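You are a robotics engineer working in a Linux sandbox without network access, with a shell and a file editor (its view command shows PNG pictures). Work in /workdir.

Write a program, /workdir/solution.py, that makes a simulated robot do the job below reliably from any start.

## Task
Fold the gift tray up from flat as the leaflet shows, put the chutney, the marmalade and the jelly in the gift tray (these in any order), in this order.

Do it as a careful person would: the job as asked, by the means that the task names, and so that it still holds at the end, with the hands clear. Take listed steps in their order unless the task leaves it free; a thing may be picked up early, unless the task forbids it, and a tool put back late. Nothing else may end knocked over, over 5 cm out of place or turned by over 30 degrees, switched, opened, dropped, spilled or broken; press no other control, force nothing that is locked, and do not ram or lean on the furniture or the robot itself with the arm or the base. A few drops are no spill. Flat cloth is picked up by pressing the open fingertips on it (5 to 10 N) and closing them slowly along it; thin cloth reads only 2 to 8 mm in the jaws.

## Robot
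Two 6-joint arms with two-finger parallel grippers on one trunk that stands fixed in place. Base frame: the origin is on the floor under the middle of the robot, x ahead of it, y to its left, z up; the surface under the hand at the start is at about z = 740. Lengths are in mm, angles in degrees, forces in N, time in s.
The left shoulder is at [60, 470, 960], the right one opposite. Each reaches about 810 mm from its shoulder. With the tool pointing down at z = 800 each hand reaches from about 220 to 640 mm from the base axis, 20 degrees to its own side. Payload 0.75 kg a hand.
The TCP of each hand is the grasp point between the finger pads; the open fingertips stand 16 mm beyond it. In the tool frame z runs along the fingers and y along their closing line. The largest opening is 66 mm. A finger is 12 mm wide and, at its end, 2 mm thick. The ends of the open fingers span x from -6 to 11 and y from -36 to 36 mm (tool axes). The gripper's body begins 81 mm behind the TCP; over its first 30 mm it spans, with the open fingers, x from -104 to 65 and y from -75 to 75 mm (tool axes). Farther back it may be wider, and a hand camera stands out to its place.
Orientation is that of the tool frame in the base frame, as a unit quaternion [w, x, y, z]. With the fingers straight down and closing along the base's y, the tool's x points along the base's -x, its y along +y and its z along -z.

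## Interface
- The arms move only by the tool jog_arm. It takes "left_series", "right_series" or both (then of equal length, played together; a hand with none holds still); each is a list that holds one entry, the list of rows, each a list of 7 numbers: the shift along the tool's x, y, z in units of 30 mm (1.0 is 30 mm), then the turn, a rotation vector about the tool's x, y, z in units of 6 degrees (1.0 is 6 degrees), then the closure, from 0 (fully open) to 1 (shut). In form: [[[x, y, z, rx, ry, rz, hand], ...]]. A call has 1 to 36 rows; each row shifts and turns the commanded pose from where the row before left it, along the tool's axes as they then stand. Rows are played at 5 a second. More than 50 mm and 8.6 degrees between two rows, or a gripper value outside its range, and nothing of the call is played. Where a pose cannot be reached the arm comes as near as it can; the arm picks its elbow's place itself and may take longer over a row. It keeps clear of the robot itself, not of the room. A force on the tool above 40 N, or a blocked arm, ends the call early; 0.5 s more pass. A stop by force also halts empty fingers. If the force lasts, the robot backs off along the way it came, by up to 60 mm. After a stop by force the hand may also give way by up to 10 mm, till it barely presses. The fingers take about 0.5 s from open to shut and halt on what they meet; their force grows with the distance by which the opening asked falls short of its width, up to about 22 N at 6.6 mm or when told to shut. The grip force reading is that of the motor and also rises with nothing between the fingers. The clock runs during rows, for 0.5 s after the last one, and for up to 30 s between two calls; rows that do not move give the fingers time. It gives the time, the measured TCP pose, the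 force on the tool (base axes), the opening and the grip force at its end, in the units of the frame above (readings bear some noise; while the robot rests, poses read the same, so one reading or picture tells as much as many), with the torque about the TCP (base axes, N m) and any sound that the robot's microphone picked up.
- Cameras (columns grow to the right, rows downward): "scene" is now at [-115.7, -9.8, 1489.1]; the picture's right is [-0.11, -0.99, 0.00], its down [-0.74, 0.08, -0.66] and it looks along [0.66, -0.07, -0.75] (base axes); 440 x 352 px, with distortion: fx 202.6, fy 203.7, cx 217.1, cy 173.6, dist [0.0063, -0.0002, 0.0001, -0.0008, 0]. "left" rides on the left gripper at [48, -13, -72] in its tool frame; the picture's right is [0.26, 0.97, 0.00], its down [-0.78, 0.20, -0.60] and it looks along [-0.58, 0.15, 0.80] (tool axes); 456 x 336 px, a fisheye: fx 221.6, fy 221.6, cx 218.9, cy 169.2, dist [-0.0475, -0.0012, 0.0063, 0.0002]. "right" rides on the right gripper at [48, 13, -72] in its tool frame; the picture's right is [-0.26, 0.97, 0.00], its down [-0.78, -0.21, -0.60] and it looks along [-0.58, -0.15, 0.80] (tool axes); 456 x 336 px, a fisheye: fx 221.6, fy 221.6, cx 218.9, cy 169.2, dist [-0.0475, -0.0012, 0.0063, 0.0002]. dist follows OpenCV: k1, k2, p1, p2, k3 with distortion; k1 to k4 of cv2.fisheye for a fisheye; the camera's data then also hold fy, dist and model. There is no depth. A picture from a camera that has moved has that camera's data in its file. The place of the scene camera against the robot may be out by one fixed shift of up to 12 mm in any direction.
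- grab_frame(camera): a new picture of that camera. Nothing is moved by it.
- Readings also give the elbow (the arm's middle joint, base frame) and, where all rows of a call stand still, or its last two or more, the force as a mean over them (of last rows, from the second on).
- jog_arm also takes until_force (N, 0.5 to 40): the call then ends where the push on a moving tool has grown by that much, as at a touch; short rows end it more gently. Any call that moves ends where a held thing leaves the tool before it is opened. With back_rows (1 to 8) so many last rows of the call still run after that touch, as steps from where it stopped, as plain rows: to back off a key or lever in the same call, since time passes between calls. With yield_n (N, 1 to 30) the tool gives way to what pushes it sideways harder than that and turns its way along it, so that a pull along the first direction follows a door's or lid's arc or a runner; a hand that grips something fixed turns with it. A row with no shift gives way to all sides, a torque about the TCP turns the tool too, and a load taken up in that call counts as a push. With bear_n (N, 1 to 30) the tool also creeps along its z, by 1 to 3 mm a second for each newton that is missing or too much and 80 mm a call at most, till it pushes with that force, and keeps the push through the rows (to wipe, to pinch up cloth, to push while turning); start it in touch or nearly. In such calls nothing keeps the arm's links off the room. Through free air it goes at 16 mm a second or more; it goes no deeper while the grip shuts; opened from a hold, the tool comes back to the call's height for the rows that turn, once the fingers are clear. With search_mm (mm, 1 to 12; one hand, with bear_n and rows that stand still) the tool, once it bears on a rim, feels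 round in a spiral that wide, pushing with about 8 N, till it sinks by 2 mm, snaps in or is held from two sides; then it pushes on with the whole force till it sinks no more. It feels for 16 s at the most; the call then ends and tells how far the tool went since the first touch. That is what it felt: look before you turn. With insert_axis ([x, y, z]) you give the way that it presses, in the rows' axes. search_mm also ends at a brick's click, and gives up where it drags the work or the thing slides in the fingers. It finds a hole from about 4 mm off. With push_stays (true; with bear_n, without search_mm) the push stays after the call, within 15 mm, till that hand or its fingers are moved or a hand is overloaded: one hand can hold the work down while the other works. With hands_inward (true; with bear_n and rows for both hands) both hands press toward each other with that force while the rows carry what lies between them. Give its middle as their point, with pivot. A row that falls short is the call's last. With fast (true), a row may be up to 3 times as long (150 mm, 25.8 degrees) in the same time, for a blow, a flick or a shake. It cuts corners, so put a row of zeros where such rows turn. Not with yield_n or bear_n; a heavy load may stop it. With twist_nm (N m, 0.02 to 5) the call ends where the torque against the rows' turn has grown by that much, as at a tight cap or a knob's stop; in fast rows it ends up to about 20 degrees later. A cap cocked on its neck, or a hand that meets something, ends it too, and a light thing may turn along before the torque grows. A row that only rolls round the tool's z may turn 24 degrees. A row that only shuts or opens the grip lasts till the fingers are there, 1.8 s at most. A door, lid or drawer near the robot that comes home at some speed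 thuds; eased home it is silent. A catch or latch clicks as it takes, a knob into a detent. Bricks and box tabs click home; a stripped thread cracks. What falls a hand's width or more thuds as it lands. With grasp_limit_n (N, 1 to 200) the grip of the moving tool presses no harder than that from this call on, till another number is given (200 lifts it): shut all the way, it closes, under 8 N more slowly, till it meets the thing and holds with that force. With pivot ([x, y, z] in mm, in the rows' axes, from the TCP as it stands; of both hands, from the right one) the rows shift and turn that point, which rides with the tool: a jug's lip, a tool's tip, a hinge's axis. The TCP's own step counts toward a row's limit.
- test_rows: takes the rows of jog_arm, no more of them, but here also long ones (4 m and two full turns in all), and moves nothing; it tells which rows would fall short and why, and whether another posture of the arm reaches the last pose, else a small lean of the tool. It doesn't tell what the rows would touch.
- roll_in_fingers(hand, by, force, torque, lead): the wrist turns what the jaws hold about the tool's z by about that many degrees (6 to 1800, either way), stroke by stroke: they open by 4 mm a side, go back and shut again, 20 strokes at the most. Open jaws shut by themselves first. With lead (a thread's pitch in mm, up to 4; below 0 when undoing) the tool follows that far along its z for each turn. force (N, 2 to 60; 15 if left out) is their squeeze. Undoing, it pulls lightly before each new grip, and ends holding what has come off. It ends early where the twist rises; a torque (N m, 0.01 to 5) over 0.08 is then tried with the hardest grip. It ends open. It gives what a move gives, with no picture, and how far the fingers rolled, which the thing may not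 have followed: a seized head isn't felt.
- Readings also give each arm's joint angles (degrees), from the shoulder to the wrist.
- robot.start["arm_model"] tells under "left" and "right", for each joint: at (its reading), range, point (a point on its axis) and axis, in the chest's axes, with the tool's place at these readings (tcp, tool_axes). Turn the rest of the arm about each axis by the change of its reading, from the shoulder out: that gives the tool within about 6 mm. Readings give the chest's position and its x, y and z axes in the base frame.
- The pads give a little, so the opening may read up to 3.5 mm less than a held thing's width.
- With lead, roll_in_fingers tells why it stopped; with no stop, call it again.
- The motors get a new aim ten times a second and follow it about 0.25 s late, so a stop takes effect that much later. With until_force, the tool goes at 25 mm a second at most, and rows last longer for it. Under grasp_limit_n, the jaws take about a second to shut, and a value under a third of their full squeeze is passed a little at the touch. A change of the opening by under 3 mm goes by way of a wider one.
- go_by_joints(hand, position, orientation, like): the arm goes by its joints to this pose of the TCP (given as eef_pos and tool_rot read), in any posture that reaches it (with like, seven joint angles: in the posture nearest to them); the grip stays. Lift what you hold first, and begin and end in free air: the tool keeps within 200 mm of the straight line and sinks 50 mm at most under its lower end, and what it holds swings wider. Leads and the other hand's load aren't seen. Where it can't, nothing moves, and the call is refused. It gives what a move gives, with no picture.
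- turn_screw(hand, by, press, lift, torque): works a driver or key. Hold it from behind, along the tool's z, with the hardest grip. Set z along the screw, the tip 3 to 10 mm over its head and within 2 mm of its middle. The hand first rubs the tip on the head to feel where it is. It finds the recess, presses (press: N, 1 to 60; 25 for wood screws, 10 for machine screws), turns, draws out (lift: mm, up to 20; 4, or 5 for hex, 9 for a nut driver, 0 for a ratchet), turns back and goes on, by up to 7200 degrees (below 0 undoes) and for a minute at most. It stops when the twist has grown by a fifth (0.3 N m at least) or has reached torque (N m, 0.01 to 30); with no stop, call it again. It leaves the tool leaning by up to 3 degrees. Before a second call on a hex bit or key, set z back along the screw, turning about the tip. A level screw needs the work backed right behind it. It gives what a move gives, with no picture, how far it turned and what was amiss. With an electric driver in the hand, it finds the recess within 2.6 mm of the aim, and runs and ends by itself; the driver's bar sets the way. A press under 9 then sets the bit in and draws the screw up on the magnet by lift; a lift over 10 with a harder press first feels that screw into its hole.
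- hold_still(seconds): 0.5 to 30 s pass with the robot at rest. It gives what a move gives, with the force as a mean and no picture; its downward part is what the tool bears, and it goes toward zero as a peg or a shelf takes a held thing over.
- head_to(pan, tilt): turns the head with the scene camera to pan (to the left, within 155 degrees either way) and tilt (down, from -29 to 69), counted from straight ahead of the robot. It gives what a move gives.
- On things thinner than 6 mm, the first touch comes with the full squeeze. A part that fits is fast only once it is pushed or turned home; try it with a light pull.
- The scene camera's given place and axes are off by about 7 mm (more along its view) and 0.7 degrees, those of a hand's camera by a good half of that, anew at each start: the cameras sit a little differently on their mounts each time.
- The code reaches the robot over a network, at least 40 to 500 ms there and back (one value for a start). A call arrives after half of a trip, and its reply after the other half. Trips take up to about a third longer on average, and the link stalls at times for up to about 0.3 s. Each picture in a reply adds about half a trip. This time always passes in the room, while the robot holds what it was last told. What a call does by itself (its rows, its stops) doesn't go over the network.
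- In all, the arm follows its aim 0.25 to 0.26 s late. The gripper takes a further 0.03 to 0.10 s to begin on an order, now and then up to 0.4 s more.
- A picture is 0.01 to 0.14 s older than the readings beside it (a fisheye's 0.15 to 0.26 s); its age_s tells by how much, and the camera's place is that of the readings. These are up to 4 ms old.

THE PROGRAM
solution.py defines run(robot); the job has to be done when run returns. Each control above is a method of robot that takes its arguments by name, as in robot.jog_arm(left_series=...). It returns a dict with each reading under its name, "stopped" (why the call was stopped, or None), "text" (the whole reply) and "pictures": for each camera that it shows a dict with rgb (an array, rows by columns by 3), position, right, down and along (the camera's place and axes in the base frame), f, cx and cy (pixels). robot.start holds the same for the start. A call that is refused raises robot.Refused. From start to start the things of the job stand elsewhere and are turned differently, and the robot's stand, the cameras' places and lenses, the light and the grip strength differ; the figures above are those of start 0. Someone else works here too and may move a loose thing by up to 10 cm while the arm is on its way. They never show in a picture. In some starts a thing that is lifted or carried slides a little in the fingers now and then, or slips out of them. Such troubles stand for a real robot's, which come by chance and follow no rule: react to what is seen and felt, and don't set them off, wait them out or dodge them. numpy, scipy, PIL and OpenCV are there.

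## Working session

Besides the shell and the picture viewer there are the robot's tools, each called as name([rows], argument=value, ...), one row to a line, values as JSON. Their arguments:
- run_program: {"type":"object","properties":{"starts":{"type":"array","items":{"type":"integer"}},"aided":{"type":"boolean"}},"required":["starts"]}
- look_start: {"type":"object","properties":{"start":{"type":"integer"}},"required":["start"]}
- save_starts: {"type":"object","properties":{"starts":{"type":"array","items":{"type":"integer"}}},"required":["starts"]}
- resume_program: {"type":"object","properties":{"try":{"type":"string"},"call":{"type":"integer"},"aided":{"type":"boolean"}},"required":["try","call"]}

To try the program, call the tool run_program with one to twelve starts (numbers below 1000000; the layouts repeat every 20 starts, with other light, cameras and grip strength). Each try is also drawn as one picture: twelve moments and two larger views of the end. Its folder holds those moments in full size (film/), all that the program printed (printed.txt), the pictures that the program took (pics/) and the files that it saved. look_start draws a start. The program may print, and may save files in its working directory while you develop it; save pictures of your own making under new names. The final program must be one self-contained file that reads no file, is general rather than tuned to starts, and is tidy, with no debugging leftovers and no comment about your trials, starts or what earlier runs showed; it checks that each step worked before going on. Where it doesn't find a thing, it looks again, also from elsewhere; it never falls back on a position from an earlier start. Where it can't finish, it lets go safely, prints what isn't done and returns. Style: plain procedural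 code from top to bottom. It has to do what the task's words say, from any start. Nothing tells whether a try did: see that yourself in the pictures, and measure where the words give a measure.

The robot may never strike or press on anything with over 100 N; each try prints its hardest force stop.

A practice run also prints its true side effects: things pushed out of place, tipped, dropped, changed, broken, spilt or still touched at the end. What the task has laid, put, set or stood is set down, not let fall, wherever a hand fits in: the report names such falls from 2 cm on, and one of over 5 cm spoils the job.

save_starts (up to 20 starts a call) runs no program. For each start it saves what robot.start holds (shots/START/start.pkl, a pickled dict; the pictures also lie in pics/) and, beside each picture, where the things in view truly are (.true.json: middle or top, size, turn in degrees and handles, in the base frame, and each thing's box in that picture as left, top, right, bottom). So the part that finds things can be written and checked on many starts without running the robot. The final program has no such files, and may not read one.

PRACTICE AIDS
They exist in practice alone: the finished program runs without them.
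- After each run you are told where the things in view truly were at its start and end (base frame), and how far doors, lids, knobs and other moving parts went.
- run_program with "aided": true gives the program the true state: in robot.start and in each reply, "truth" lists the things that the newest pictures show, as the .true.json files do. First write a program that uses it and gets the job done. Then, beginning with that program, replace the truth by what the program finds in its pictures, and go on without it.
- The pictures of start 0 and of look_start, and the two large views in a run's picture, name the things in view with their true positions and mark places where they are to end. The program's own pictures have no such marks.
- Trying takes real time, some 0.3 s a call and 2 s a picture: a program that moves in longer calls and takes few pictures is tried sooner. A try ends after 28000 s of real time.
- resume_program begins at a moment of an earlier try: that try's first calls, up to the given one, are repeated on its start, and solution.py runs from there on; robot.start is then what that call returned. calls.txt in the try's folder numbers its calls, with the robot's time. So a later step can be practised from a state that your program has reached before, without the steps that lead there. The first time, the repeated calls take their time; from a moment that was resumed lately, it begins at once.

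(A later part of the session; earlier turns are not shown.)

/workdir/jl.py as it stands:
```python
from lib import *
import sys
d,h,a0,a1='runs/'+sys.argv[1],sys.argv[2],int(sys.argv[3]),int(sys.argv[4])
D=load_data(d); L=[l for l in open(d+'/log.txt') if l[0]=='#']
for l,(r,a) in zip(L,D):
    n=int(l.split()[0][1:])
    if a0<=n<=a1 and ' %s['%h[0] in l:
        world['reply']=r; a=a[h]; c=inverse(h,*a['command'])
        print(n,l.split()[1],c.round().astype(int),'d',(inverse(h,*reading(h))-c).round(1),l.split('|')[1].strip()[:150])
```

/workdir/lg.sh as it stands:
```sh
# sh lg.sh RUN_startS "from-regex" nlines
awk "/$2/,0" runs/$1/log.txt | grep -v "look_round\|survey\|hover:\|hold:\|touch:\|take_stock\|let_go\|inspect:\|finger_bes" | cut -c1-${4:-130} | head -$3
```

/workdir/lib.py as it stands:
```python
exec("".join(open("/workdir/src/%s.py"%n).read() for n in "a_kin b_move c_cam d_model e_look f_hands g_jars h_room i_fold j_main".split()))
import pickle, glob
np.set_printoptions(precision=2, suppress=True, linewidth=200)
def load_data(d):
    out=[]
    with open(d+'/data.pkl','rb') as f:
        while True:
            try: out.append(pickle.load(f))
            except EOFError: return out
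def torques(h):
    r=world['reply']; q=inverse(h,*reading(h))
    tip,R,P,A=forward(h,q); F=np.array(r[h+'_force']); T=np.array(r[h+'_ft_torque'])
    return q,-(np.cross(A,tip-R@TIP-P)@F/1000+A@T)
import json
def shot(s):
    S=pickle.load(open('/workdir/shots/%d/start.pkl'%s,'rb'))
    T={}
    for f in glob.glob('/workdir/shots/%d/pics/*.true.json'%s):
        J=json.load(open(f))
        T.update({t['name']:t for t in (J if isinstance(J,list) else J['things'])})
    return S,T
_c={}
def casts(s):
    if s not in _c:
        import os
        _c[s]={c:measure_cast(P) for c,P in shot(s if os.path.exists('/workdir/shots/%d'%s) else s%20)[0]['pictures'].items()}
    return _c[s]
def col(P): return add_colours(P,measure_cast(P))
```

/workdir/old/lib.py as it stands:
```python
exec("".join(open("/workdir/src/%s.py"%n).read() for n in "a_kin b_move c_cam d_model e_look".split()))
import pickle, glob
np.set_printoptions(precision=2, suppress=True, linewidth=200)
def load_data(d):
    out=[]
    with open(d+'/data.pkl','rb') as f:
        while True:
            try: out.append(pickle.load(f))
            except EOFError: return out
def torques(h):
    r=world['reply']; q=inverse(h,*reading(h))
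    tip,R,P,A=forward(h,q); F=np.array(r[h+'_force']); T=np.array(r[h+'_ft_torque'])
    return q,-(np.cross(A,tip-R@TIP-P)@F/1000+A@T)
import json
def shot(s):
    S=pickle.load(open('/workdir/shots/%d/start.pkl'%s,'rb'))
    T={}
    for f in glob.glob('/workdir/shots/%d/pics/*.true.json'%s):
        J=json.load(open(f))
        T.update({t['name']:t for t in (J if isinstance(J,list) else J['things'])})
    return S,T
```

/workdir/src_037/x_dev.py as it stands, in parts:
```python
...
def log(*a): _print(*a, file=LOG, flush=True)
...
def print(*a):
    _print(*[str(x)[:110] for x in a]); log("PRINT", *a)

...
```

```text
truly, parts that move: gift tray right wall top turns from 90 (shut) to 0 (open) degrees: -0 at the start, -0 to 98.4 on the way, 89.4 at the end; gift tray right back ear turns from 90 (shut) to 0 (open) degrees: -0 at the start, -18 to 172 on the way, 89.5 at the end; gift tray right outer wall turns from 90 (shut) to 0 (open) degrees: 0 at the start, 0 to 90.5 on the way, 89.3 at the end; gift tray right inner wall turns from 90 (shut) to 0 (open) degrees: -0 at the start, -0 to 109.4 on the way, 89.7 at the end; gift tray front wall turns from 90 (shut) to 0 (open) degrees: -0 at the start, -0 to 160.6 on the way, 91.3 at the end; gift tray left front ear turns from 90 (shut) to 0 (open) degrees: -0 at the start, -77.4 to 172 on the way, 89.5 at the end; gift tray right front ear turns from 90 (shut) to 0 (open) degrees: 0 at the start, -77.4 to 170.4 on the way, 89.5 at the end; gift tray left outer wall turns from 90 (shut) to 0 (open) degrees: 0 at the start, 0 to 90.6 on the way, 89.3 at the end
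loosen the near wall: not done yet
The tray is folded and holds the three jars.

start 112: the program ran to its end; ended at 877 s after 327 calls; force stops 1, the hardest at 40 N; side effects: none; picture: runs/040_start112/film.png
truly, at the start (base frame, mm): gift tray middle [406.0, 22.0, 741.0], turned 86.0 degrees; chutney middle [444.0, 457.0, 771.0], turned -142.0 degrees; gift tray inside top [402.0, 22.0, 743.0], turned 86.0 degrees; marmalade middle [474.0, -204.0, 771.0], turned -97.0 degrees; jelly middle [297.0, -174.0, 771.0], turned -104.0 degrees; gift tray right back ear middle [336.0, 170.0, 741.0], turned to -0.0 degrees (shut 90.0, open 0.0); gift tray right outer wall middle [417.0, 165.0, 741.0], turned to 0.0 degrees (shut 90.0, open 0.0); gift tray back wall middle [324.0, 28.0, 741.0], turned to -0.0 degrees (shut 90.0, open 0.0); gift tray right wall top middle [419.0, 191.0, 741.0], turned to -0.0 degrees (shut 90.0, open 0.0); gift tray right inner wall middle [420.0, 216.0, 741.0], turned to -0.0 degrees (shut 90.0, open 0.0); gift tray right front ear middle [497.0, 158.0, 741.0], turned to 0.0 degrees (shut 90.0, open 0.0); gift tray front wall middle [487.0, 16.0, 741.0], turned to -0.0 degrees (shut 90.0, open 0.0); gift tray left back ear middle [315.0, -115.0, 741.0], turned to 0.0 degrees (shut 90.0, open 0.0); gift tray left outer wall middle [395.0, -121.0, 741.0], turned to 0.0 degrees (shut 90.0, open 0.0); gift tray left wall top middle [393.0, -147.0, 741.0], turned to -0.0 degrees (shut 90.0, open 0.0); gift tray left inner wall middle [391.0, -172.0, 741.0], turned to -0.0 degrees (shut 90.0, open 0.0)
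truly, at the end (base frame, mm): gift tray middle [370.0, -4.0, 741.0], turned 94.0 degrees; chutney middle [368.0, 63.0, 774.0], turned 167.0 degrees; gift tray inside top [366.0, -4.0, 743.0], turned 94.0 degrees; marmalade middle [369.0, -2.0, 774.0], turned -74.0 degrees; jelly middle [374.0, -69.0, 774.0], turned -89.0 degrees; gift tray left wall top middle [377.0, -121.0, 786.0], turned to 89.3 degrees (shut 90.0, open 0.0); gift tray right wall top middle [363.0, 114.0, 786.0], turned to 89.7 degrees (shut 90.0, open 0.0); gift tray left outer wall middle [378.0, -125.0, 764.0], turned to 89.3 degrees (shut 90.0, open 0.0); gift tray left inner wall middle [377.0, -117.0, 764.0], turned to 89.8 degrees (shut 90.0, open 0.0); gift tray right outer wall middle [362.0, 117.0, 764.0], turned to 89.3 degrees (shut 90.0, open 0.0); gift tray right back ear middle [329.0, 111.0, 763.0], turned to 89.5 degrees (shut 90.0, open 0.0); gift tray right inner wall middle [363.0, 110.0, 764.0], turned to 89.4 degrees (shut 90.0, open 0.0); gift tray left front ear middle [412.0, -119.0, 764.0], turned to 89.5 degrees (shut 90.0, open 0.0)
truly, parts that move: gift tray right back ear turns from 90 (shut) to 0 (open) degrees: -0 at the start, -78.5 to 170.7 on the way, 89.5 at the end; gift tray right outer wall turns from 90 (shut) to 0 (open) degrees: 0 at the start, 0 to 90.1 on the way, 89.3 at the end; gift tray back wall turns from 90 (shut) to 0 (open) degrees: -0 at the start, -0 to 160.9 on the way, 89 at the end; gift tray right wall top turns from 90 (shut) to 0 (open) degrees: -0 at the start, -0 to 97.9 on the way, 89.7 at the end; gift tray right inner wall turns from 90 (shut) to 0 (open) degrees: -0 at the start, -0 to 101.4 on the way, 89.4 at the end; gift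 tray right front ear turns from 90 (shut) to 0 (open) degrees: 0 at the start, -71.2 to 172 on the way, 89.5 at the end; gift tray front wall turns from 90 (shut) to 0 (open) degrees: -0 at the start, -0 to 159.5 on the way, 86.1 at the end; gift tray left back ear turns from 90 (shut) to 0 (open) degrees: 0 at the start, -78.5 to 167.2 on the way, 89.5 at the end
raise the far wall: stopped in row 13 (right hand): the force on the tool passed its limit at 40 N (the readin
The tray is folded and holds the three jars.

start 113: the program ran to its end; ended at 810 s after 305 calls; force stops 0; side effects: none; picture: runs/040_start113/film.png
truly, at the start (base frame, mm): gift tray middle [512.0, -22.0, 741.0], turned -95.0 degrees; chutney middle [324.0, 114.0, 771.0], turned 35.0 degrees; gift tray inside top [516.0, -23.0, 743.0], turned -95.0 degrees; marmalade middle [544.0, -394.0, 771.0], turned -107.0 degrees; jelly middle [394.0, -358.0, 771.0], turned 80.0 degrees; gift tray left front ear middle [443.0, 126.0, 741.0], turned to -0.0 degrees (shut 90.0, open 0.0); gift tray front wall middle [431.0, -16.0, 741.0], turned to -0.0 degrees (shut 90.0, open 0.0); gift tray left outer wall middle [523.0, 121.0, 741.0], turned to 0.0 degrees (shut 90.0, open 0.0); gift tray left wall top middle [526.0, 146.0, 741.0], turned to -0.0 degrees (shut 90.0, open 0.0); gift tray left inner wall middle [528.0, 172.0, 741.0], turned to -0.0 degrees (shut 90.0, open 0.0); gift tray right front ear middle [421.0, -159.0, 741.0], turned to 0.0 degrees (shut 90.0, open 0.0); gift tray right inner wall middle [497.0, -217.0, 741.0], turned to -0.0 degrees (shut 90.0, open 0.0); gift tray right wall top middle [499.0, -191.0, 741.0], turned to -0.0 degrees (shut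 90.0, open 0.0); gift tray left back ear middle [603.0, 114.0, 741.0], turned to 0.0 degrees (shut 90.0, open 0.0); gift tray right outer wall middle [501.0, -165.0, 741.0], turned to 0.0 degrees (shut 90.0, open 0.0); gift tray back wall middle [593.0, -29.0, 741.0], turned to -0.0 degrees (shut 90.0, open 0.0)
truly, at the end (base frame, mm): gift tray middle [409.0, 10.0, 741.0], turned -93.0 degrees; chutney middle [413.0, 74.0, 774.0], turned 11.0 degrees; gift tray inside top [413.0, 10.0, 743.0], turned -93.0 degrees; marmalade middle [401.0, -53.0, 774.0], turned -52.0 degrees; jelly middle [406.0, 13.0, 774.0], turned 139.0 degrees; gift tray left wall top middle [416.0, 128.0, 786.0], turned to 89.4 degrees (shut 90.0, open 0.0); gift tray left outer wall middle [416.0, 131.0, 764.0], turned to 89.3 degrees (shut 90.0, open 0.0); gift tray left inner wall middle [415.0, 124.0, 764.0], turned to 89.7 degrees (shut 90.0, open 0.0); gift tray right wall top middle [402.0, -107.0, 786.0], turned to 90.2 degrees (shut 90.0, open 0.0); gift tray right outer wall middle [402.0, -111.0, 764.0], turned to 89.3 degrees (shut 90.0, open 0.0); gift tray right inner wall middle [403.0, -103.0, 764.0], turned to 88.9 degrees (shut 90.0, open 0.0); gift tray right back ear middle [437.0, -109.0, 764.0], turned to 89.5 degrees (shut 90.0, open 0.0)
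truly, parts that move: gift tray left front ear turns from 90 (shut) to 0 (open) degrees: -0 at the start, -76.5 to 171.2 on the way, 89.5 at the end; gift tray front wall turns from 90 (shut) to 0 (open) degrees: -0 at the start, -0.1 to 160.3 on the way, 88.9 at the end; gift tray left outer wall turns from 90 (shut) to 0 (open) degrees: 0 at the start, 0 to 89.9 on the way, 89.3 at the end; gift tray left wall top turns from 90 (shut) to 0 (open) degrees: -0 at the start, -0 to 97.9 on the way, 89.4 at the end; gift tray left inner wall turns from 90 (shut) to 0 (open) degrees: -0 at the start, -0 to 110 on the way, 89.7 at the end; gift tray right front ear turns from 90 (shut) to 0 (open) degrees: 0 at the start, -76.5 to 167.5 on the way, 89.5 at the end; gift tray right inner wall turns from 90 (shut) to 0 (open) degrees: -0 at the start, -0 to 110.3 on the way, 88.9 at the end; gift tray right wall top turns from 90 (shut) to 0 (open) degrees: -0 at the start, -0.1 to 98 on the way, 90.2 at the end
The tray is folded and holds the three jars.

start 115: the program ran to its end; ended at 447 s after 213 calls; force stops 0; side effects: none; picture: runs/040_start115/film.png
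truly, at the start (base frame, mm): gift tray middle [392.0, -14.0, 741.0], turned -107.0 degrees; chutney middle [304.0, 237.0, 771.0], turned -129.0 degrees; gift tray inside top [396.0, -16.0, 743.0], turned -107.0 degrees; marmalade middle [354.0, -274.0, 771.0], turned 20.0 degrees; jelly middle [582.0, -399.0, 771.0], turned 78.0 degrees; gift tray front wall middle [314.0, 10.0, 741.0], turned to -0.0 degrees (shut 90.0, open 0.0); gift tray left front ear middle [359.0, 146.0, 741.0], turned to -0.0 degrees (shut 90.0, open 0.0); gift tray left outer wall middle [435.0, 122.0, 741.0], turned to 0.0 degrees (shut 90.0, open 0.0); gift tray left wall top middle [443.0, 147.0, 741.0], turned to -0.0 degrees (shut 90.0, open 0.0); gift tray right inner wall middle [334.0, -200.0, 741.0], turned to -0.0 degrees (shut 90.0, open 0.0); gift tray right wall top middle [341.0, -176.0, 741.0], turned to -0.0 degrees (shut 90.0, open 0.0); gift tray right outer wall middle [349.0, -151.0, 741.0], turned to 0.0 degrees (shut 90.0, open 0.0); gift tray right back ear middle [426.0, -175.0, 741.0], turned to -0.0 degrees (shut 90.0, open 0.0); gift tray left inner wall middle [451.0, 171.0, 741.0], turned to -0.0 degrees (shut 90.0, open 0.0); gift tray back wall middle [470.0, -39.0, 741.0], turned to -0.0 degrees (shut 90.0, open 0.0); gift tray left back ear middle [512.0, 98.0, 741.0], turned to 0.0 degrees (shut 90.0, open 0.0)
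truly, at the end (base frame, mm): gift tray middle [396.0, -4.0, 741.0], turned -97.0 degrees; chutney middle [296.0, 300.0, 771.0], turned -118.0 degrees; gift tray inside top [400.0, -5.0, 743.0], turned -97.0 degrees; marmalade middle [354.0, -333.0, 771.0], turned 12.0 degrees; jelly middle [582.0, -399.0, 771.0], turned 78.0 degrees; gift tray left back ear middle [493.0, 127.0, 748.0], turned to 0.1 degrees (shut 90.0, open 0.0); gift tray back wall middle [476.0, -15.0, 749.0], turned to 18.0 degrees (shut 90.0, open 0.0); gift tray front wall middle [315.0, 7.0, 746.0], turned to 11.3 degrees (shut 90.0, open 0.0); gift tray left outer wall middle [415.0, 138.0, 742.0], turned to 0.5 degrees (shut 90.0, open 0.0); gift tray left wall top middle [418.0, 164.0, 742.0], turned to 0.1 degrees (shut 90.0, open 0.0); gift tray right outer wall middle [377.0, -146.0, 742.0], turned to 0.9 degrees (shut 90.0, open 0.0); gift tray left inner wall middle [421.0, 189.0, 742.0], turned to 0.0 degrees (shut 90.0, open 0.0); gift tray right back ear middle [456.0, -156.0, 748.0], turned to 0.2 degrees (shut 90.0, open 0.0); gift tray right front ear middle [298.0, -135.0, 746.0], turned to 0.1 degrees (shut 90.0, open 0.0); gift tray right wall top middle [374.0, -172.0, 742.0], turned to -0.0 degrees (shut 90.0, open 0.0); gift tray left front ear middle [335.0, 148.0, 746.0], turned to 0.3 degrees (shut 90.0, open 0.0)
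truly, parts that move: gift tray front wall turns from 90 (shut) to 0 (open) degrees: -0 at the start, -0.1 to 35.6 on the way, 11.3 at the end; gift tray left front ear turns from 90 (shut) to 0 (open) degrees: -0 at the start, -0 to 0.3 on the way, 0.3 at the end; gift tray left outer wall turns from 90 (shut) to 0 (open) degrees: 0 at the start, 0 to 2.4 on the way, 0.5 at the end; gift tray left wall top turns from 90 (shut) to 0 (open) degrees: -0 at the start, -0 to 0.2 on the way, 0.1 at the end; gift tray right inner wall turns from 90 (shut) to 0 (open) degrees: -0 at the start, -0 to -0 on the way, -0 at the end; gift tray right wall top turns from 90 (shut) to 0 (open) degrees: -0 at the start, -0 to -0 on the way, -0 at the end; gift tray right outer wall turns from 90 (shut) to 0 (open) degrees: 0 at the start, 0 to 3 on the way, 0.9 at the end; gift tray right back ear turns from 90 (shut) to 0 (open) degrees: -0 at the start, -0 to 0.2 on the way, 0.2 at the end
raise the far wall: something is under the left hand
raise the far wall: something is under the left hand
raise the far wall: something is under the left hand
raise the far wall: something is under the left hand
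raise the far wall: something is under the left hand
raise the far wall: something is under the left hand
Stopped: could not raise the far wall. Not done: folding the tray, putting the chutney in, putting the marmala

start 137: the program ran to its end; ended at 885 s after 376 calls; force stops 0; side effects: none; picture: runs/040_start137/film.png
truly, at the start (base frame, mm): gift tray middle [400.0, -179.0, 741.0], turned -81.0 degrees; chutney middle [278.0, 164.0, 771.0], turned 142.0 degrees; gift tray inside top [404.0, -179.0, 743.0], turned -81.0 degrees; marmalade middle [341.0, -452.0, 771.0], turned 168.0 degrees; jelly middle [499.0, -424.0, 771.0], turned 30.0 degrees; gift tray left front ear middle [298.0, -51.0, 741.0], turned to -0.0 degrees (shut 90.0, open 0.0); gift tray left outer wall middle [377.0, -38.0, 741.0], turned to 0.0 degrees (shut 90.0, open 0.0); gift tray left wall top middle [373.0, -12.0, 741.0], turned to -0.0 degrees (shut 90.0, open 0.0); gift tray left inner wall middle [368.0, 13.0, 741.0], turned to -0.0 degrees (shut 90.0, open 0.0); gift tray front wall middle [319.0, -193.0, 741.0], turned to -0.0 degrees (shut 90.0, open 0.0); gift tray left back ear middle [456.0, -25.0, 741.0], turned to 0.0 degrees (shut 90.0, open 0.0); gift tray right inner wall middle [432.0, -372.0, 741.0], turned to -0.0 degrees (shut 90.0, open 0.0); gift tray right front ear middle [344.0, -333.0, 741.0], turned to 0.0 degrees (shut 90.0, open 0.0); gift tray right wall top middle [428.0, -347.0, 741.0], turned to -0.0 degrees (shut 90.0, open 0.0); gift tray right outer wall middle [423.0, -321.0, 741.0], turned to 0.0 degrees (shut 90.0, open 0.0); gift tray back wall middle [481.0, -166.0, 741.0], turned to -0.0 degrees (shut 90.0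, open 0.0)
truly, at the end (base frame, mm): gift tray middle [376.0, -11.0, 741.0], turned -89.0 degrees; chutney middle [378.0, 59.0, 774.0], turned 145.0 degrees; gift tray inside top [380.0, -11.0, 743.0], turned -89.0 degrees; marmalade middle [377.0, -10.0, 774.0], turned -137.0 degrees; jelly middle [377.0, -78.0, 774.0], turned 78.0 degrees; gift tray right wall top middle [379.0, -129.0, 786.0], turned to 89.1 degrees (shut 90.0, open 0.0); gift tray right outer wall middle [379.0, -132.0, 764.0], turned to 89.3 degrees (shut 90.0, open 0.0); gift tray right inner wall middle [379.0, -125.0, 764.0], turned to 90.0 degrees (shut 90.0, open 0.0); gift tray left wall top middle [373.0, 107.0, 786.0], turned to 89.9 degrees (shut 90.0, open 0.0); gift tray right back ear middle [414.0, -128.0, 764.0], turned to 89.5 degrees (shut 90.0, open 0.0); gift tray left front ear middle [339.0, 106.0, 764.0], turned to 89.5 degrees (shut 90.0, open 0.0); gift tray left outer wall middle [373.0, 110.0, 764.0], turned to 89.3 degrees (shut 90.0, open 0.0); gift tray left inner wall middle [373.0, 103.0, 764.0], turned to 89.2 degrees (shut 90.0, open 0.0); gift tray left back ear middle [408.0, 107.0, 764.0], turned to 89.5 degrees (shut 90.0, open 0.0)
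truly, parts that move: gift tray left front ear turns from 90 (shut) to 0 (open) degrees: -0 at the start, -77 to 172 on the way, 89.5 at the end; gift tray left outer wall turns from 90 (shut) to 0 (open) degrees: 0 at the start, 0 to 90.5 on the way, 89.3 at the end; gift tray left wall top turns from 90 (shut) to 0 (open) degrees: -0 at the start, -0.2 to 98.3 on the way, 89.9 at the end; gift tray left inner wall turns from 90 (shut) to 0 (open) degrees: -0 at the start, -0 to 109 on the way, 89.2 at the end; gift tray front wall turns from 90 (shut) to 0 (open) degrees: -0 at the start, -0 to 160.5 on the way, 88.1 at the end; gift tray left back ear turns from 90 (shut) to 0 (open) degrees: 0 at the start, -75.9 to 172 on the way, 89.5 at the end; gift tray right inner wall turns from 90 (shut) to 0 (open) degrees: -0 at the start, -0 to 111.2 on the way, 90 at the end; gift tray right front ear turns from 90 (shut) to 0 (open) degrees: 0 at the start, -77 to 167.4 on the way, 89.5 at the end
loosen the near wall: not done yet
loosen the near wall: the left camera doesn't make out the tray
The tray is folded and holds the three jars.

start 118: the program ran to its end; ended at 439 s after 213 calls; force stops 0; side effects: none; picture: runs/040_start118/film.png
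truly, at the start (base frame, mm): gift tray middle [411.0, -18.0, 741.0], turned 106.0 degrees; chutney middle [375.0, 279.0, 771.0], turned -169.0 degrees; gift tray inside top [407.0, -19.0, 743.0], turned 106.0 degrees; marmalade middle [282.0, -239.0, 771.0], turned -169.0 degrees; jelly middle [401.0, -390.0, 771.0], turned -66.0 degrees; gift tray left back ear middle [374.0, -177.0, 741.0], turned to 0.0 degrees (shut 90.0, open 0.0); gift tray left wall top middle [458.0, -180.0, 741.0], turned to -0.0 degrees (shut 90.0, open 0.0); gift tray left outer wall middle [451.0, -155.0, 741.0], turned to 0.0 degrees (shut 90.0, open 0.0); gift tray left inner wall middle [465.0, -205.0, 741.0], turned to -0.0 degrees (shut 90.0, open 0.0); gift tray back wall middle [332.0, -40.0, 741.0], turned to -0.0 degrees (shut 90.0, open 0.0); gift tray left front ear middle [528.0, -133.0, 741.0], turned to -0.0 degrees (shut 90.0, open 0.0); gift tray right back ear middle [294.0, 97.0, 741.0], turned to -0.0 degrees (shut 90.0, open 0.0); gift tray right outer wall middle [371.0, 120.0, 741.0], turned to 0.0 degrees (shut 90.0, open 0.0); gift tray right wall top middle [364.0, 145.0, 741.0], turned to -0.0 degrees (shut 90.0, open 0.0); gift tray right inner wall middle [356.0, 169.0, 741.0], turned to -0.0 degrees (shut 90.0, open 0.0); gift tray front wall middle [489.0, 5.0, 741.0], turned to -0.0 degrees (shut 90.0, open 0.0)
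truly, at the end (base frame, mm): gift tray middle [379.0, -11.0, 741.0], turned 91.0 degrees; chutney middle [373.0, 345.0, 771.0], turned -162.0 degrees; gift tray inside top [375.0, -11.0, 743.0], turned 91.0 degrees; marmalade middle [294.0, -304.0, 771.0], turned -179.0 degrees; jelly middle [401.0, -390.0, 771.0], turned -66.0 degrees; gift tray right front ear middle [455.0, 134.0, 748.0], turned to 0.0 degrees (shut 90.0, open 0.0); gift tray back wall middle [298.0, -13.0, 746.0], turned to 10.9 degrees (shut 90.0, open 0.0); gift tray right outer wall middle [375.0, 132.0, 742.0], turned to 0.9 degrees (shut 90.0, open 0.0); gift tray right wall top middle [375.0, 158.0, 742.0], turned to -0.0 degrees (shut 90.0, open 0.0); gift tray front wall middle [460.0, -9.0, 748.0], turned to 17.8 degrees (shut 90.0, open 0.0); gift tray right back ear middle [296.0, 130.0, 746.0], turned to 0.3 degrees (shut 90.0, open 0.0); gift tray right inner wall middle [374.0, 184.0, 743.0], turned to -0.0 degrees (shut 90.0, open 0.0); leaflet middle [664.0, 135.0, 873.0], turned -86.0 degrees; gift tray left back ear middle [303.0, -156.0, 746.0], turned to 0.3 degrees (shut 90.0, open 0.0); gift tray left outer wall middle [383.0, -155.0, 742.0], turned to 0.9 degrees (shut 90.0, open 0.0); gift tray left wall top middle [383.0, -180.0, 742.0], turned to -0.0 degrees (shut 90.0, open 0.0)
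truly, parts that move: gift tray left back ear turns from 90 (shut) to 0 (open) degrees: 0 at the start, 0 to 0.3 on the way, 0.3 at the end; gift tray left wall top turns from 90 (shut) to 0 (open) degrees: -0 at the start, -0 to -0 on the way, -0 at the end; gift tray left outer wall turns from 90 (shut) to 0 (open) degrees: 0 at the start, 0 to 2.7 on the way, 0.9 at the end; gift tray left inner wall turns from 90 (shut) to 0 (open) degrees: -0 at the start, -0 to -0 on the way, -0 at the end; gift tray back wall turns from 90 (shut) to 0 (open) degrees: -0 at the start, -0 to 36.6 on the way, 10.9 at the end; gift tray left front ear turns from 90 (shut) to 0 (open) degrees: -0 at the start, -0 to 0.2 on the way, 0.2 at the end; gift tray right back ear turns from 90 (shut) to 0 (open) degrees: -0 at the start, -0 to 0.3 on the way, 0.3 at the end; gift tray right outer wall turns from 90 (shut) to 0 (open) degrees: 0 at the start, 0 to 2.3 on the way, 0.9 at the end
loosen the near wall: not done yet
loosen the near wall: the left camera doesn't make out the tray
loosen the near wall: the left camera doesn't make out the tray
loosen the near wall: the left camera doesn't make out the tray
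loosen the near wall: the left camera doesn't make out the tray
loosen the near wall: the left camera doesn't make out the tray
Stopped: could not loosen the near wall. Not done: folding the tray, putting the chutney in, putting the marma

start 123: the program ran to its end; ended at 951 s after 403 calls; force stops 1, the hardest at 40 N; side effects: none; picture: runs/040_start123/film.png
truly, at the start (base frame, mm): gift tray middle [407.0, -40.0, 741.0], turned 117.0 degrees; chutney middle [294.0, 260.0, 771.0], turned 179.0 degrees; gift tray inside top [403.0, -41.0, 743.0], turned 117.0 degrees; marmalade middle [399.0, -308.0, 771.0], turned -144.0 degrees; jelly middle [621.0, -388.0, 771.0], turned 175.0 degrees; gift tray right back ear middle [271.0, 52.0, 741.0], turned to -0.0 degrees (shut 90.0, open 0.0); gift tray left back ear middle [400.0, -203.0, 741.0], turned to 0.0 degrees (shut 90.0, open 0.0); gift tray right outer wall middle [342.0, 88.0, 741.0], turned to 0.0 degrees (shut 90.0, open 0.0); gift tray right wall top middle [330.0, 112.0, 741.0], turned to -0.0 degrees (shut 90.0, open 0.0); gift tray right inner wall middle [319.0, 134.0, 741.0], turned to -0.0 degrees (shut 90.0, open 0.0); gift tray left inner wall middle [495.0, -213.0, 741.0], turned to -0.0 degrees (shut 90.0, open 0.0); gift tray left wall top middle [483.0, -191.0, 741.0], turned to -0.0 degrees (shut 90.0, open 0.0); gift tray right front ear middle [414.0, 124.0, 741.0], turned to 0.0 degrees (shut 90.0, open 0.0); gift tray left outer wall middle [472.0, -168.0, 741.0], turned to 0.0 degrees (shut 90.0, open 0.0); gift tray back wall middle [334.0, -76.0, 741.0], turned to -0.0 degrees (shut 90.0, open 0.0); gift tray front wall middle [480.0, -3.0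, 741.0], turned to -0.0 degrees (shut 90.0, open 0.0)
truly, at the end (base frame, mm): gift tray middle [385.0, 6.0, 741.0], turned 96.0 degrees; chutney middle [378.0, 73.0, 774.0], turned 175.0 degrees; gift tray inside top [381.0, 5.0, 743.0], turned 96.0 degrees; marmalade middle [383.0, 5.0, 774.0], turned -114.0 degrees; jelly middle [388.0, -60.0, 774.0], turned -111.0 degrees; gift tray right wall top middle [372.0, 123.0, 787.0], turned to 88.3 degrees (shut 90.0, open 0.0); gift tray right outer wall middle [371.0, 126.0, 764.0], turned to 89.3 degrees (shut 90.0, open 0.0); gift tray right back ear middle [337.0, 119.0, 764.0], turned to 89.5 degrees (shut 90.0, open 0.0); gift tray right inner wall middle [372.0, 119.0, 765.0], turned to 90.8 degrees (shut 90.0, open 0.0); gift tray left wall top middle [398.0, -112.0, 786.0], turned to 90.0 degrees (shut 90.0, open 0.0); gift tray left outer wall middle [399.0, -115.0, 764.0], turned to 89.3 degrees (shut 90.0, open 0.0); gift tray left inner wall middle [398.0, -108.0, 764.0], turned to 89.1 degrees (shut 90.0, open 0.0); gift tray left front ear middle [433.0, -107.0, 764.0], turned to 89.5 degrees (shut 90.0, open 0.0)
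truly, parts that move: gift tray right back ear turns from 90 (shut) to 0 (open) degrees: -0 at the start, -73.1 to 168.5 on the way, 89.5 at the end; gift tray left back ear turns from 90 (shut) to 0 (open) degrees: 0 at the start, -67.5 to 166.4 on the way, 89.5 at the end; gift tray right outer wall turns from 90 (shut) to 0 (open) degrees: 0 at the start, -0.1 to 90.5 on the way, 89.3 at the end; gift tray right wall top turns from 90 (shut) to 0 (open) degrees: -0 at the start, -0 to 98 on the way, 88.3 at the end; gift tray right inner wall turns from 90 (shut) to 0 (open) degrees: -0 at the start, -0 to 111.3 on the way, 90.8 at the end; gift tray left inner wall turns from 90 (shut) to 0 (open) degrees: -0 at the start, -0 to 108.4 on the way, 89.1 at the end; gift tray left wall top turns from 90 (shut) to 0 (open) degrees: -0 at the start, -0.1 to 98.3 on the way, 90 at the end; gift tray right front ear turns from 90 (shut) to 0 (open) degrees: 0 at the start, -55.6 to 172 on the way, 89.5 at the end
raise the far wall: stopped in row 13 (right hand): the force on the tool passed its limit at 40 N (the readin
put the jelly in: the jelly found no place to stand
put the jelly in: the jelly found no place to stand
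The tray is folded and holds the three jars.
```

```bash
cd /workdir; sed -n '/== raise the far/,$p' runs/040_start115/log.txt | head -13 | cut -c1-130; python3 jl.py 040_start115 left 100 125; grep -B3 FAILED runs/040_start118/log.txt | head -12 | cut -c1-130;  grep FAILED runs/040_start137/log.txt
```

```text
== raise the far wall call 96 t=193
#97 look_round:1 l[-155 415 219] e[0 0 -1] w66 r[-44 -440 224] e[2 -2 4] w66 | 
  survey 21 err[0 0 0] edge 226 [-1 -4] [-2  6] [-8  7] 
#99 hover:3 r[-3 -20 74] e[-1 0 -1] w66 | 
  look 22 r 107 1.00 err[-1  3  0] dz-1.0 tw [-0.5  1.4] 
#101 hold:4 r[-3 -20 15] e[-1 0 0] w0 | 
#102 touch:2 r[-2 -19 2] e[0 1 1] w0 | 
#103 touch:9 r[-2 -19 3] e[0 1 0] w0 | 
  touch r -0.5
#104 hover:3 l[73 56 77] e[1 -2 2] w66 | 
  look 23 l 113 0.96 err[11  8  0] dz-3.1 tw [ 3.1 -2.7] 
#106 finger_beside_edge:3 l[81 58 21] e[1 0 1] w66 | 
  look 24 l 70 0.99 err[8 8 0] dz-2.1 tw [ 3.1 -2.5] 
104 hover:3 [-29  54  63 -59  67 -83] d [ 0.2  0.8  0.8  0.4  0.1 -0.5] 
106 finger_beside_edge:3 [-27  64  54 -58  68 -82] d [-0.2  0.9  0.8 -0.1 -0.1  0.5] 
108 touch:2 [-27  65  56 -59  66 -79] d [ 0.7 -1.4  0.5 -0.9  0.5 -0.1] 
109 take_stock:6 [-27  62  56 -60  66 -79] d [ 0.   1.5  0.4  0.5  0.3 -0.2] 
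110 let_go:5 [-27  62  56 -60  66 -79] d [ 0.   1.4  0.4  0.3 -0.1 -0.1] 
112 let_go:7 [-27  52  58 -57  70 -87] d [ 0.   2.   1.3  0.2 -0.3  0.4] 
114 look_round:1 [ -6 -18 124  -3  75  -5] d [-0.4  0.9 -0.  -0.3  0.3 -0.6] 
116 inspect:2 [-36  30  89  -5  61  64] d [ 0.3  0.5  0.   0.2  0.2 -0.5] 
123 hover:3 [-28  54  63 -59  67 -83] d [-0.6 -1.4 -3.9  8.5  6.5  0.2] 
124 hover:3 [-28  54  63 -59  67 -83] d [-0.4  0.4  1.4  0.1 -0.2 -0.2] 
#112 hover:3 l[72 70 75] e[1 -1 0] w66 | 
  look 24 l 74 0.63 err[-6 32  0] dz0.2 tw [ 4.3 -2.6] 
#114 finger_beside_edge:3 l[80 69 21] e[0 -2 1] w66 | N=9 
  look 25 left FAILED
--
#148 hover:3 l[71 71 72] e[-1 0 -2] w66 | 
  look 33 l 71 0.62 err[-4 30  1] dz-0.2 tw [ 4.3 -2.7] 
#150 finger_beside_edge:3 l[79 69 20] e[0 -2 1] w66 | N=9 
  look 34 left FAILED
--
#167 hover:3 l[72 71 75] e[1 0 1] w66 | 
  look 38 l 73 0.62 err[-4 29  1] dz-0.1 tw [ 4.4 -2.7] 
  look 28 left FAILED
```

```bash
cd /workdir && grep -E "^#(108|12[2-4]) " runs/040_start115/log.txt | cut -c1-200; grep "  look" runs/040_start115/log.txt | grep " l " | head -16 | cut -c1-90; python3 sv.py 3 1 40:115:23,24 40:118:24,25 40:137:27,28
```

```text
#108 touch:2 l[86 58 20] e[10 0 17] w65 | 
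#122 touch:9 r[-3 -17 3] e[-1 3 0] w0 | 
#123 hover:3 l[68 66 105] e[-3 8 30] w66 | 
#124 hover:3 l[73 57 78] e[1 -1 3] w66 | 
  look 8 l 123 0.97 err[1 5 0] dz-1.1 tw [ 3.6 -0.2] 
  look 10 l 147 0.90 err[1 2 1] dz0.7 tw [ 3.1 -2. ] 
  look 13 l 122 1.00 err[-2  8  0] dz-0.8 tw [ 1.9 -2.7] 
  look 14 l 110 0.99 err[-1  8  1] dz-0.7 tw [ 1.6 -2.7] 
  look 15 l 154 0.92 err[1 0 1] dz-0.3 tw [ 3.1 -2.5] N=-1(1) F=13(13)
  look 18 l 115 0.95 err[4 5 0] dz-1.9 tw [ 3.2 -2.4] 
  look 19 l 110 0.97 err[3 6 0] dz-2.2 tw [ 3.1 -2.1] 
  look 20 l 167 0.92 err[0 0 0] dz-0.9 tw [ 3.3 -2.4] N=9(11) F=16(18)
  look 23 l 113 0.96 err[11  8  0] dz-3.1 tw [ 3.1 -2.7] 
  look 24 l 70 0.99 err[8 8 0] dz-2.1 tw [ 3.1 -2.5] 
  look 26 l 154 0.92 err[-1  1  0] dz-0.5 tw [ 3.3 -2.5] N=9(11) F=17(18)
  look 28 l 113 0.96 err[12  7  1] dz-2.9 tw [ 3.  -2.6] 
  look 29 l 72 0.99 err[8 8 0] dz-2.0 tw [ 3.  -2.5] 
  look 31 l 153 0.92 err[-1  1  0] dz-0.8 tw [ 3.3 -2.6] N=8(11) F=17(18)
  look 33 l 111 0.94 err[12  7  0] dz-3.1 tw [ 3.2 -2.7] 
  look 34 l 76 1.00 err[8 8 0] dz-2.2 tw [ 3.2 -2.6] 
```

View /workdir/v/a.png

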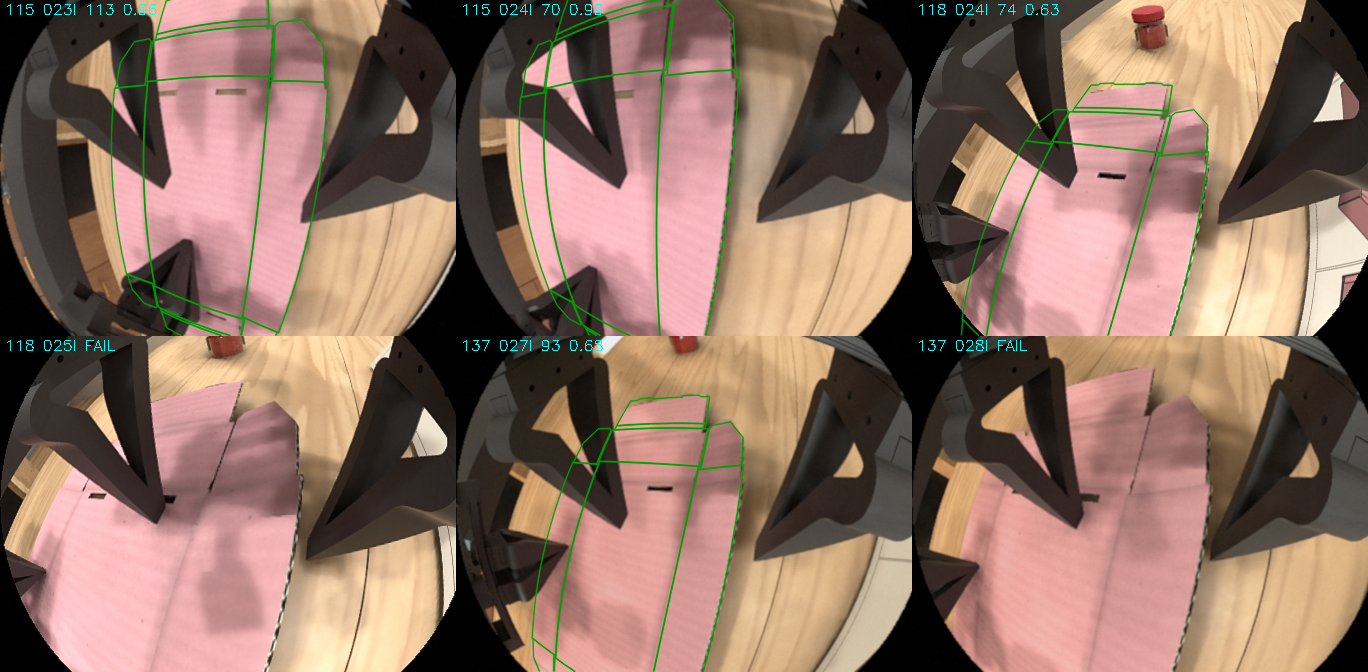

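```bash
cd /workdir && ls runs/040_start115/film; python3 - <<'E'
from lib import *
d='runs/040_start115'; D=load_data(d); L=[l for l in open(d+'/log.txt') if l[0]=='#']
for l,(r,a) in zip(L,D):
    n=int(l.split()[0][1:])
    if n>=103 and ('finger_beside' in l or 'touch:2 l' in l or n in (103,104)): print(n,l.split()[1],r['clock'],r['left_force'],r['right_force'],r['left_eef_pos'],r['right_eef_pos'],r['left_ft_torque'])
E
```

```text
00_0s.png
01_18s.png
02_48s.png
03_73s.png
04_94s.png
05_121s.png
06_161s.png
07_200s.png
08_247s.png
09_293s.png
10_365s.png
11_447s.png
103 touch:9 210.6 [3.1, -0.1, -0.5] [11.0, 10.8, 15.4] [303.4, 431.8, 975.5] [399.8, -24.6, 757.0] [-0.01, -0.06, -0.07]
104 hover:3 216.0 [-9.1, 5.4, 2.8] [6.4, 6.3, 18.0] [483.7, 62.5, 823.9] [399.5, -25.1, 756.8] [0.09, 0.06, -0.04]
106 finger_beside_edge:3 218.4 [-12.1, 4.9, 4.4] [6.4, 6.8, 19.1] [503.5, 69.0, 770.0] [399.4, -25.2, 756.8] [-0.05, -0.02, 0.05]
108 touch:2 221.0 [-8.5, 7.1, 21.4] [6.5, 6.4, 18.1] [504.3, 69.1, 767.8] [399.5, -25.5, 756.6] [1.35, -0.48, 0.57]
126 finger_beside_edge:3 262.7 [-12.2, 5.0, 4.3] [5.5, 5.6, 19.3] [503.5, 69.0, 770.5] [399.0, -23.8, 757.0] [0.0, 0.01, 0.19]
128 touch:2 265.4 [-2.3, 5.7, 20.7] [5.9, 6.3, 18.0] [504.1, 69.0, 768.0] [399.0, -24.1, 756.8] [1.29, -0.36, 0.57]
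146 finger_beside_edge:3 306.5 [-8.6, 3.4, 3.9] [7.7, 8.1, 17.9] [500.1, 66.6, 772.9] [398.4, -24.4, 756.8] [0.03, 0.03, 0.15]
148 touch:2 309.2 [-15.4, 13.8, 21.4] [7.0, 7.1, 17.5] [500.9, 67.6, 767.9] [398.5, -24.8, 756.6] [-0.17, -0.58, 0.36]
166 finger_beside_edge:3 350.5 [-10.2, 4.8, 2.3] [3.3, 3.3, 17.8] [499.6, 62.0, 772.5] [395.9, -25.6, 757.0] [0.0, 0.06, 0.14]
168 touch:2 353.2 [-5.5, 6.9, 16.9] [4.1, 4.2, 18.3] [499.0, 62.8, 768.2] [396.0, -25.9, 756.8] [-0.03, -0.3, 0.12]
186 finger_beside_edge:3 394.1 [-10.7, 5.2, 3.7] [4.7, 5.3, 20.4] [499.6, 65.8, 773.9] [394.9, -25.6, 756.8] [-0.03, 0.07, 0.16]
188 touch:2 396.7 [-12.2, 11.7, 20.9] [5.3, 7.6, 18.2] [500.4, 66.7, 768.1] [395.2, -25.7, 756.7] [-0.11, -0.48, 0.33]
206 finger_beside_edge:3 438.0 [-11.5, 5.8, 2.9] [3.9, 4.6, 19.0] [497.4, 64.4, 773.9] [395.5, -25.0, 757.0] [-0.09, -0.05, 0.09]
208 touch:2 440.7 [-11.8, 10.6, 20.6] [4.3, 4.0, 18.8] [498.6, 65.1, 768.6] [395.6, -25.4, 756.9] [-0.16, -0.39, 0.3]
```

```bash
cd /workdir && for d in runs/040_* ; do echo -n "${d#runs/040_start}: "; awk '/== loosen the far/{p=1} /== raise/{p=0} p' $d/log.txt | grep -E "loosen_wall:15|  look.*N=" | sed -E 's/.*loosen_wall:15.*\| *([^@]*).*/<\1>/; s/.*(N=[-0-9]*\([-0-9]*\) F=[-0-9]*\([-0-9]*\)).*/\1/; s/ ?[RL][ori]=[-0-9]*//g' | head -7 | tr '\n' ' '; echo; done; sh lg.sh 040_start107 "== raise the near" 12 150
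```

```text
105: N=1(0) F=1(0) <N=4 F=42 > N=1(1) F=13(13) <N=38 F=32 > N=11(14) F=18(18) 
106: <F=2 > N=-1(0) F=2(3) N=-1(0) F=2(3) <N=4 F=50 > N=-1(1) F=15(17) <N=40 F=33 > N=12(14) F=20(23) 
107: <F=3 > N=-1(1) F=4(5) N=-1(1) F=5(5) <N=4 F=50 > N=-1(1) F=17(17) <N=36 F=37 > N=10(12) F=22(23) 
110: <N=4 F=41 > N=-2(1) F=9(13) <N=36 F=31 > N=6(11) F=12(18) N=8(11) F=13(18) 
112: <N=4 F=49 > N=-2(1) F=15(16) <N=37 F=35 > N=7(12) F=19(22) 
113: <N=4 F=48 > N=-1(1) F=14(16) <N=36 F=37 > N=9(11) F=20(22) 
115: <N=5 F=42 > N=-1(1) F=13(13) <N=36 F=32 > N=9(11) F=16(18) 
118: <N=4 F=42 > N=-7(0) F=16(13) <N=37 F=32 > N=3(12) F=21(18) N=3(12) F=20(18) N=4(11) F=21(18) N=3(11) F=20(18) 
123: <N=4 F=52 > N=-2(1) F=16(18) <N=39 F=36 > N=10(14) F=21(24) 
137: <N=4 F=50 > N=0(1) F=16(16) <N=36 F=37 > N=6(12) F=20(22) N=5(12) F=20(22) N=7(11) F=22(22) 
16: <> N=4(-0) F=6(-0) N=9(0) F=2(0) N=8(0) F=3(-0) N=5(0) F=3(0) N=2(0) F=4(-0) N=1(0) F=4(0) 
2: <N=4 F=45 > N=1(1) F=11(14) <N=36 F=35 > N=12(12) F=17(20) 
== raise the near wall call 176 t=403
  look 42 r 110 1.00 err[-4  1  0] dz3.9 tw [1.1 0.1] 
  touch r 1.1
  look 43 l 131 0.99 err[-1  5  0] dz-1.9 tw [ 1.9 -1.2] 
  look 44 l 107 0.98 err[0 4 1] dz-1.8 tw [ 1.5 -1.1] 
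  touch l -0.5
#190 raise_wall:15 l[-75 40 9] e[-3 -2 0] w66 | N=10 
#191 raise_wall:16 l[-73 38 12] e[-75 -3 -8] w66 r[-1 -19 7] e[1 4 4] w0 | N=13 @[388 3 0] !! ['stopped in row 3 (right hand): the force on the tool p
PRINT raise the near wall: stopped in row 3 (right hand): the force on the tool passed its limit at 40 N (the readings are from after the stop); the c
  look 46 l 198 0.95 err[-3  0  0] dz0.9 tw [ 2.7 -1.8] N=11(13) F=81(83)
  look 47 r 100 0.99 err[-3  1  0] dz3.7 tw [1.1 0.2] 
  touch r 0.9
```

```bash
cd /workdir && grep -h -A0 "loosen_wall:1[35]" runs/040_*/log.txt runs/037_*/log.txt | sed -E 's/#[0-9]* loosen_wall:1//; s/ w[0-9]*//g; s/ ?[RL][ori]=[-0-9]*//g; s/@.*//' | paste - - | sort -k2,2 | cut -c1-140; sh lg.sh 040_start16 "== loosen" 60 150 | sed -n '18,42p'
```

```text
--	3 l[-69 2 4] e[2 2 0] r[68 -17 3] e[0 -1 0] | 
--	3 l[-70 0 4] e[1 0 0] r[68 -26 3] e[-1 1 0] | 
--	3 l[-70 1 4] e[1 2 0] r[62 -28 2] e[0 0 -1] | 
--	3 l[-70 2 5] e[1 2 0] r[66 -34 3] e[0 1 0] | 
--	3 l[-71 -1 4] e[0 1 0] r[59 -53 3] e[2 1 0] | 
--	3 l[-71 2 3] e[0 0 -1] r[75 -26 2] e[2 -2 -1] | 
--	3 l[65 70 7] e[-6 -1 3] r[-71 42 3] e[-1 -1 0] | F=21 
--	3 l[65 70 9] e[-6 -2 5] r[-59 44 3] e[-1 -1 0] | F=24 
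--	3 l[66 70 7] e[-5 -1 4] r[-68 39 3] e[-1 -2 0] | N=-0 F=21 
--	3 l[66 70 9] e[-5 0 5] r[-75 49 3] e[-4 -2 0] | F=19 
--	3 l[66 72 8] e[-5 1 3] r[-71 36 2] e[-1 0 -1] | N=-0 F=21 
--	3 l[67 72 7] e[-4 1 5] r[-71 50 3] e[-4 -1 0] | N=-0 F=22 
--	3 l[67 75 7] e[-4 3 4] r[-71 53 3] e[-2 -2 0] | F=20 
--	3 l[68 72 6] e[-3 1 4] r[-78 43 2] e[-5 -2 -1] | F=17 
--	3 l[68 72 9] e[-3 0 4] r[-68 31 3] e[1 -2 0] | F=18 
--	3 l[68 74 6] e[-3 2 3] r[-74 48 3] e[-3 -3 0] | F=16 
--	3 l[69 75 8] e[-3 1 4] r[-70 43 3] e[-2 0 0] | F=17 
5 l[-10 14 112] e[20 12 -1] | N=4 F=49 	--
5 l[-20 5 113] e[10 5 0] | N=4 F=45 	--
5 l[-3 10 113] e[26 10 0] | N=4 F=50 	--
3 l[-31 18 10] e[40 18 6] r[69 -36 -1] e[0 -2 -4] | 	5 l[4 23 111] e[34 23 -3] | 
5 l[-4 9 117] e[25 11 4] | N=4 F=52 	--
3 l[-66 3 4] e[5 3 0] r[66 -48 3] e[0 -1 0] | 	5 l[-13 12 110] e[16 13 -3] | N=4 F=45 
3 l[-67 3 6] e[5 3 2] r[70 -60 3] e[2 1 0] | 	5 l[-5 11 114] e[25 11 1] | N=4 F=50 
3 l[-70 -1 4] e[1 -1 0] r[64 -38 3] e[-1 0 0] | 	5 l[-10 8 111] e[19 8 -2] | N=4 F=49 
3 l[-70 -2 3] e[1 -1 -1] r[58 -42 3] e[1 0 0] | 	5 l[-26 -2 116] e[3 -1 3] | N=4 F=42 
3 l[-70 0 4] e[1 1 0] r[67 -38 3] e[-2 0 0] | 	5 l[-27 0 116] e[2 0 3] | N=5 F=42 
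3 l[-70 1 4] e[1 1 0] r[70 -27 3] e[0 0 0] | 	5 l[-27 1 114] e[3 1 1] | N=4 F=41 
3 l[-70 1 4] e[1 1 0] r[79 -24 2] e[-1 1 -1] | 	5 l[-1 10 118] e[28 10 5] | N=4 F=52 
3 l[-70 2 3] e[1 2 -1] r[65 -19 3] e[1 0 0] | 	5 l[14 20 112] e[44 21 -1] | F=2 
3 l[-70 2 4] e[1 2 0] r[71 -33 2] e[0 3 -1] | 	5 l[-9 15 110] e[20 15 -3] | N=4 F=48 
3 l[-71 -2 4] e[1 0 0] r[72 -45 3] e[1 -1 0] | 	5 l[-26 -3 117] e[3 -1 4] | N=4 F=42 
3 l[-71 0 4] e[1 0 0] r[66 -38 3] e[1 0 0] | 	5 l[-7 9 113] e[22 10 0] | N=4 F=50 
3 l[-71 0 4] e[1 0 0] r[67 -32 3] e[-1 0 0] | 	5 l[-29 0 115] e[1 0 2] | N=4 F=42 
5 l[10 69 106] e[-19 -3 -8] | N=39 F=36 	--
5 l[14 68 105] e[-15 -3 -8] | N=37 F=35 	--
5 l[14 69 104] e[-15 -2 -9] | N=36 F=37 	--
5 l[14 70 104] e[-15 -1 -9] | N=36 F=37 	--
5 l[15 70 109] e[-14 -1 -5] | N=37 F=32 	--
5 l[16 69 105] e[-14 -3 -7] | N=36 F=37 	--
5 l[16 70 109] e[-13 -1 -5] | N=38 F=32 	--
5 l[16 71 104] e[-13 -1 -8] | N=37 F=34 	--
5 l[18 76 106] e[-11 2 -7] | N=36 F=33 	
5 l[2 25 112] e[32 26 -1] | F=4 	--
5 l[20 71 105] e[-10 0 -6] | N=36 F=32 	--
5 l[20 75 106] e[-9 3 -6] | N=36 F=31 	--
3 l[61 68 8] e[-11 -3 4] r[-73 55 3] e[-1 -1 0] | N=-0 F=30 	5 l[9 68 107] e[-20 -3 -7] | N=40 F=33 
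3 l[63 73 10] e[-8 0 6] r[-73 36 3] e[-1 0 0] | F=28 	5 l[8 71 106] e[-21 -2 -7] | N=39 F=35 
3 l[65 71 8] e[-7 1 3] r[-60 26 3] e[1 -4 0] | N=-0 F=21 	5 l[12 67 108] e[-18 -2 -5] | N=37 F=37 
3 l[68 72 8] e[-3 1 5] r[-67 38 3] e[-3 -1 0] | N=-0 F=21 	5 l[18 73 107] e[-11 2 -5] | N=36 F=35 
5 l[7 20 112] e[37 20 -1] | F=3 	--
  look 5 l 74 0.94 err[ 0  0 -1] dz-3.6 tw [ 3.6 -0.5] 
  touch l 2.9
  look 6 r 105 0.85 err[-1 -4  0] dz2.9 tw [-0.6 -1.4] 
  touch r 3.2
#31 slide_tray:16 l[-51 331 1] e[0 3 -2] w0 r[-38 31 3] e[11 -11 0] w0 | @[448 12 2] 
#32 slide_tray:16 l[-51 335 1] e[-1 3 -2] w0 r[-52 37 3] e[9 -9 0] w0 | @[441 16 0] 
#33 slide_tray:25 l[-51 336 1] e[0 0 -2] w0 r[-53 38 3] e[-1 1 0] w0 | 
  look 7 l 136 0.93 err[-5 -1 -1] dz0.8 tw [ 4.9 -0.4] 
  look 9 r 96 0.98 err[-1  1  0] dz-3.5 tw [-0.2 -1.6] 
  touch r 9.1
  look 10 l 124 0.98 err[-3  4 -2] dz-0.1 tw [ 3.2 -3.3] 
  look 11 l 118 0.96 err[-2  5 -1] dz-0.7 tw [ 2.9 -3.3] 
  touch l 3.2
#49 loosen_wall:13 l[-31 18 10] e[40 18 6] w66 r[69 -36 -1] e[0 -2 -4] w0 | @[470 28 -10] 
#50 loosen_wall:15 l[4 23 111] e[34 23 -3] w66 | 
#51 loosen_wall:16 l[-48 8 42] e[20 8 4] w66 | 
#52 loosen_wall:17 l[-79 1 24] e[2 1 -2] w66 r[70 -35 -1] e[2 -1 -4] w0 | 
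  look 12 l 153 0.90 err[-2 -2 -1] dz-0.7 tw [ 4.2 -2. ] N=4(-0) F=6(-0)
PRINT loosen the far wall: not done yet
  look 14 l 109 0.91 err[ 6  5 -1] dz-2.7 tw [ 4.1 -1.5] 
  touch l 4.0
  look 15 r 107 0.94 err[ 2 -5 -1] dz4.3 tw [-0.4 -2.6] 
  touch r 4.5
#74 slide_tray:16 l[-57 95 3] e[0 4 0] w0 r[-17 -140 3] e[0 -3 0] w0 | @[437 30 -4] 
#75 slide_tray:25 l[-57 95 3] e[0 0 0] w0 r[-18 -140 3] e[0 0 0] w0 | 
```

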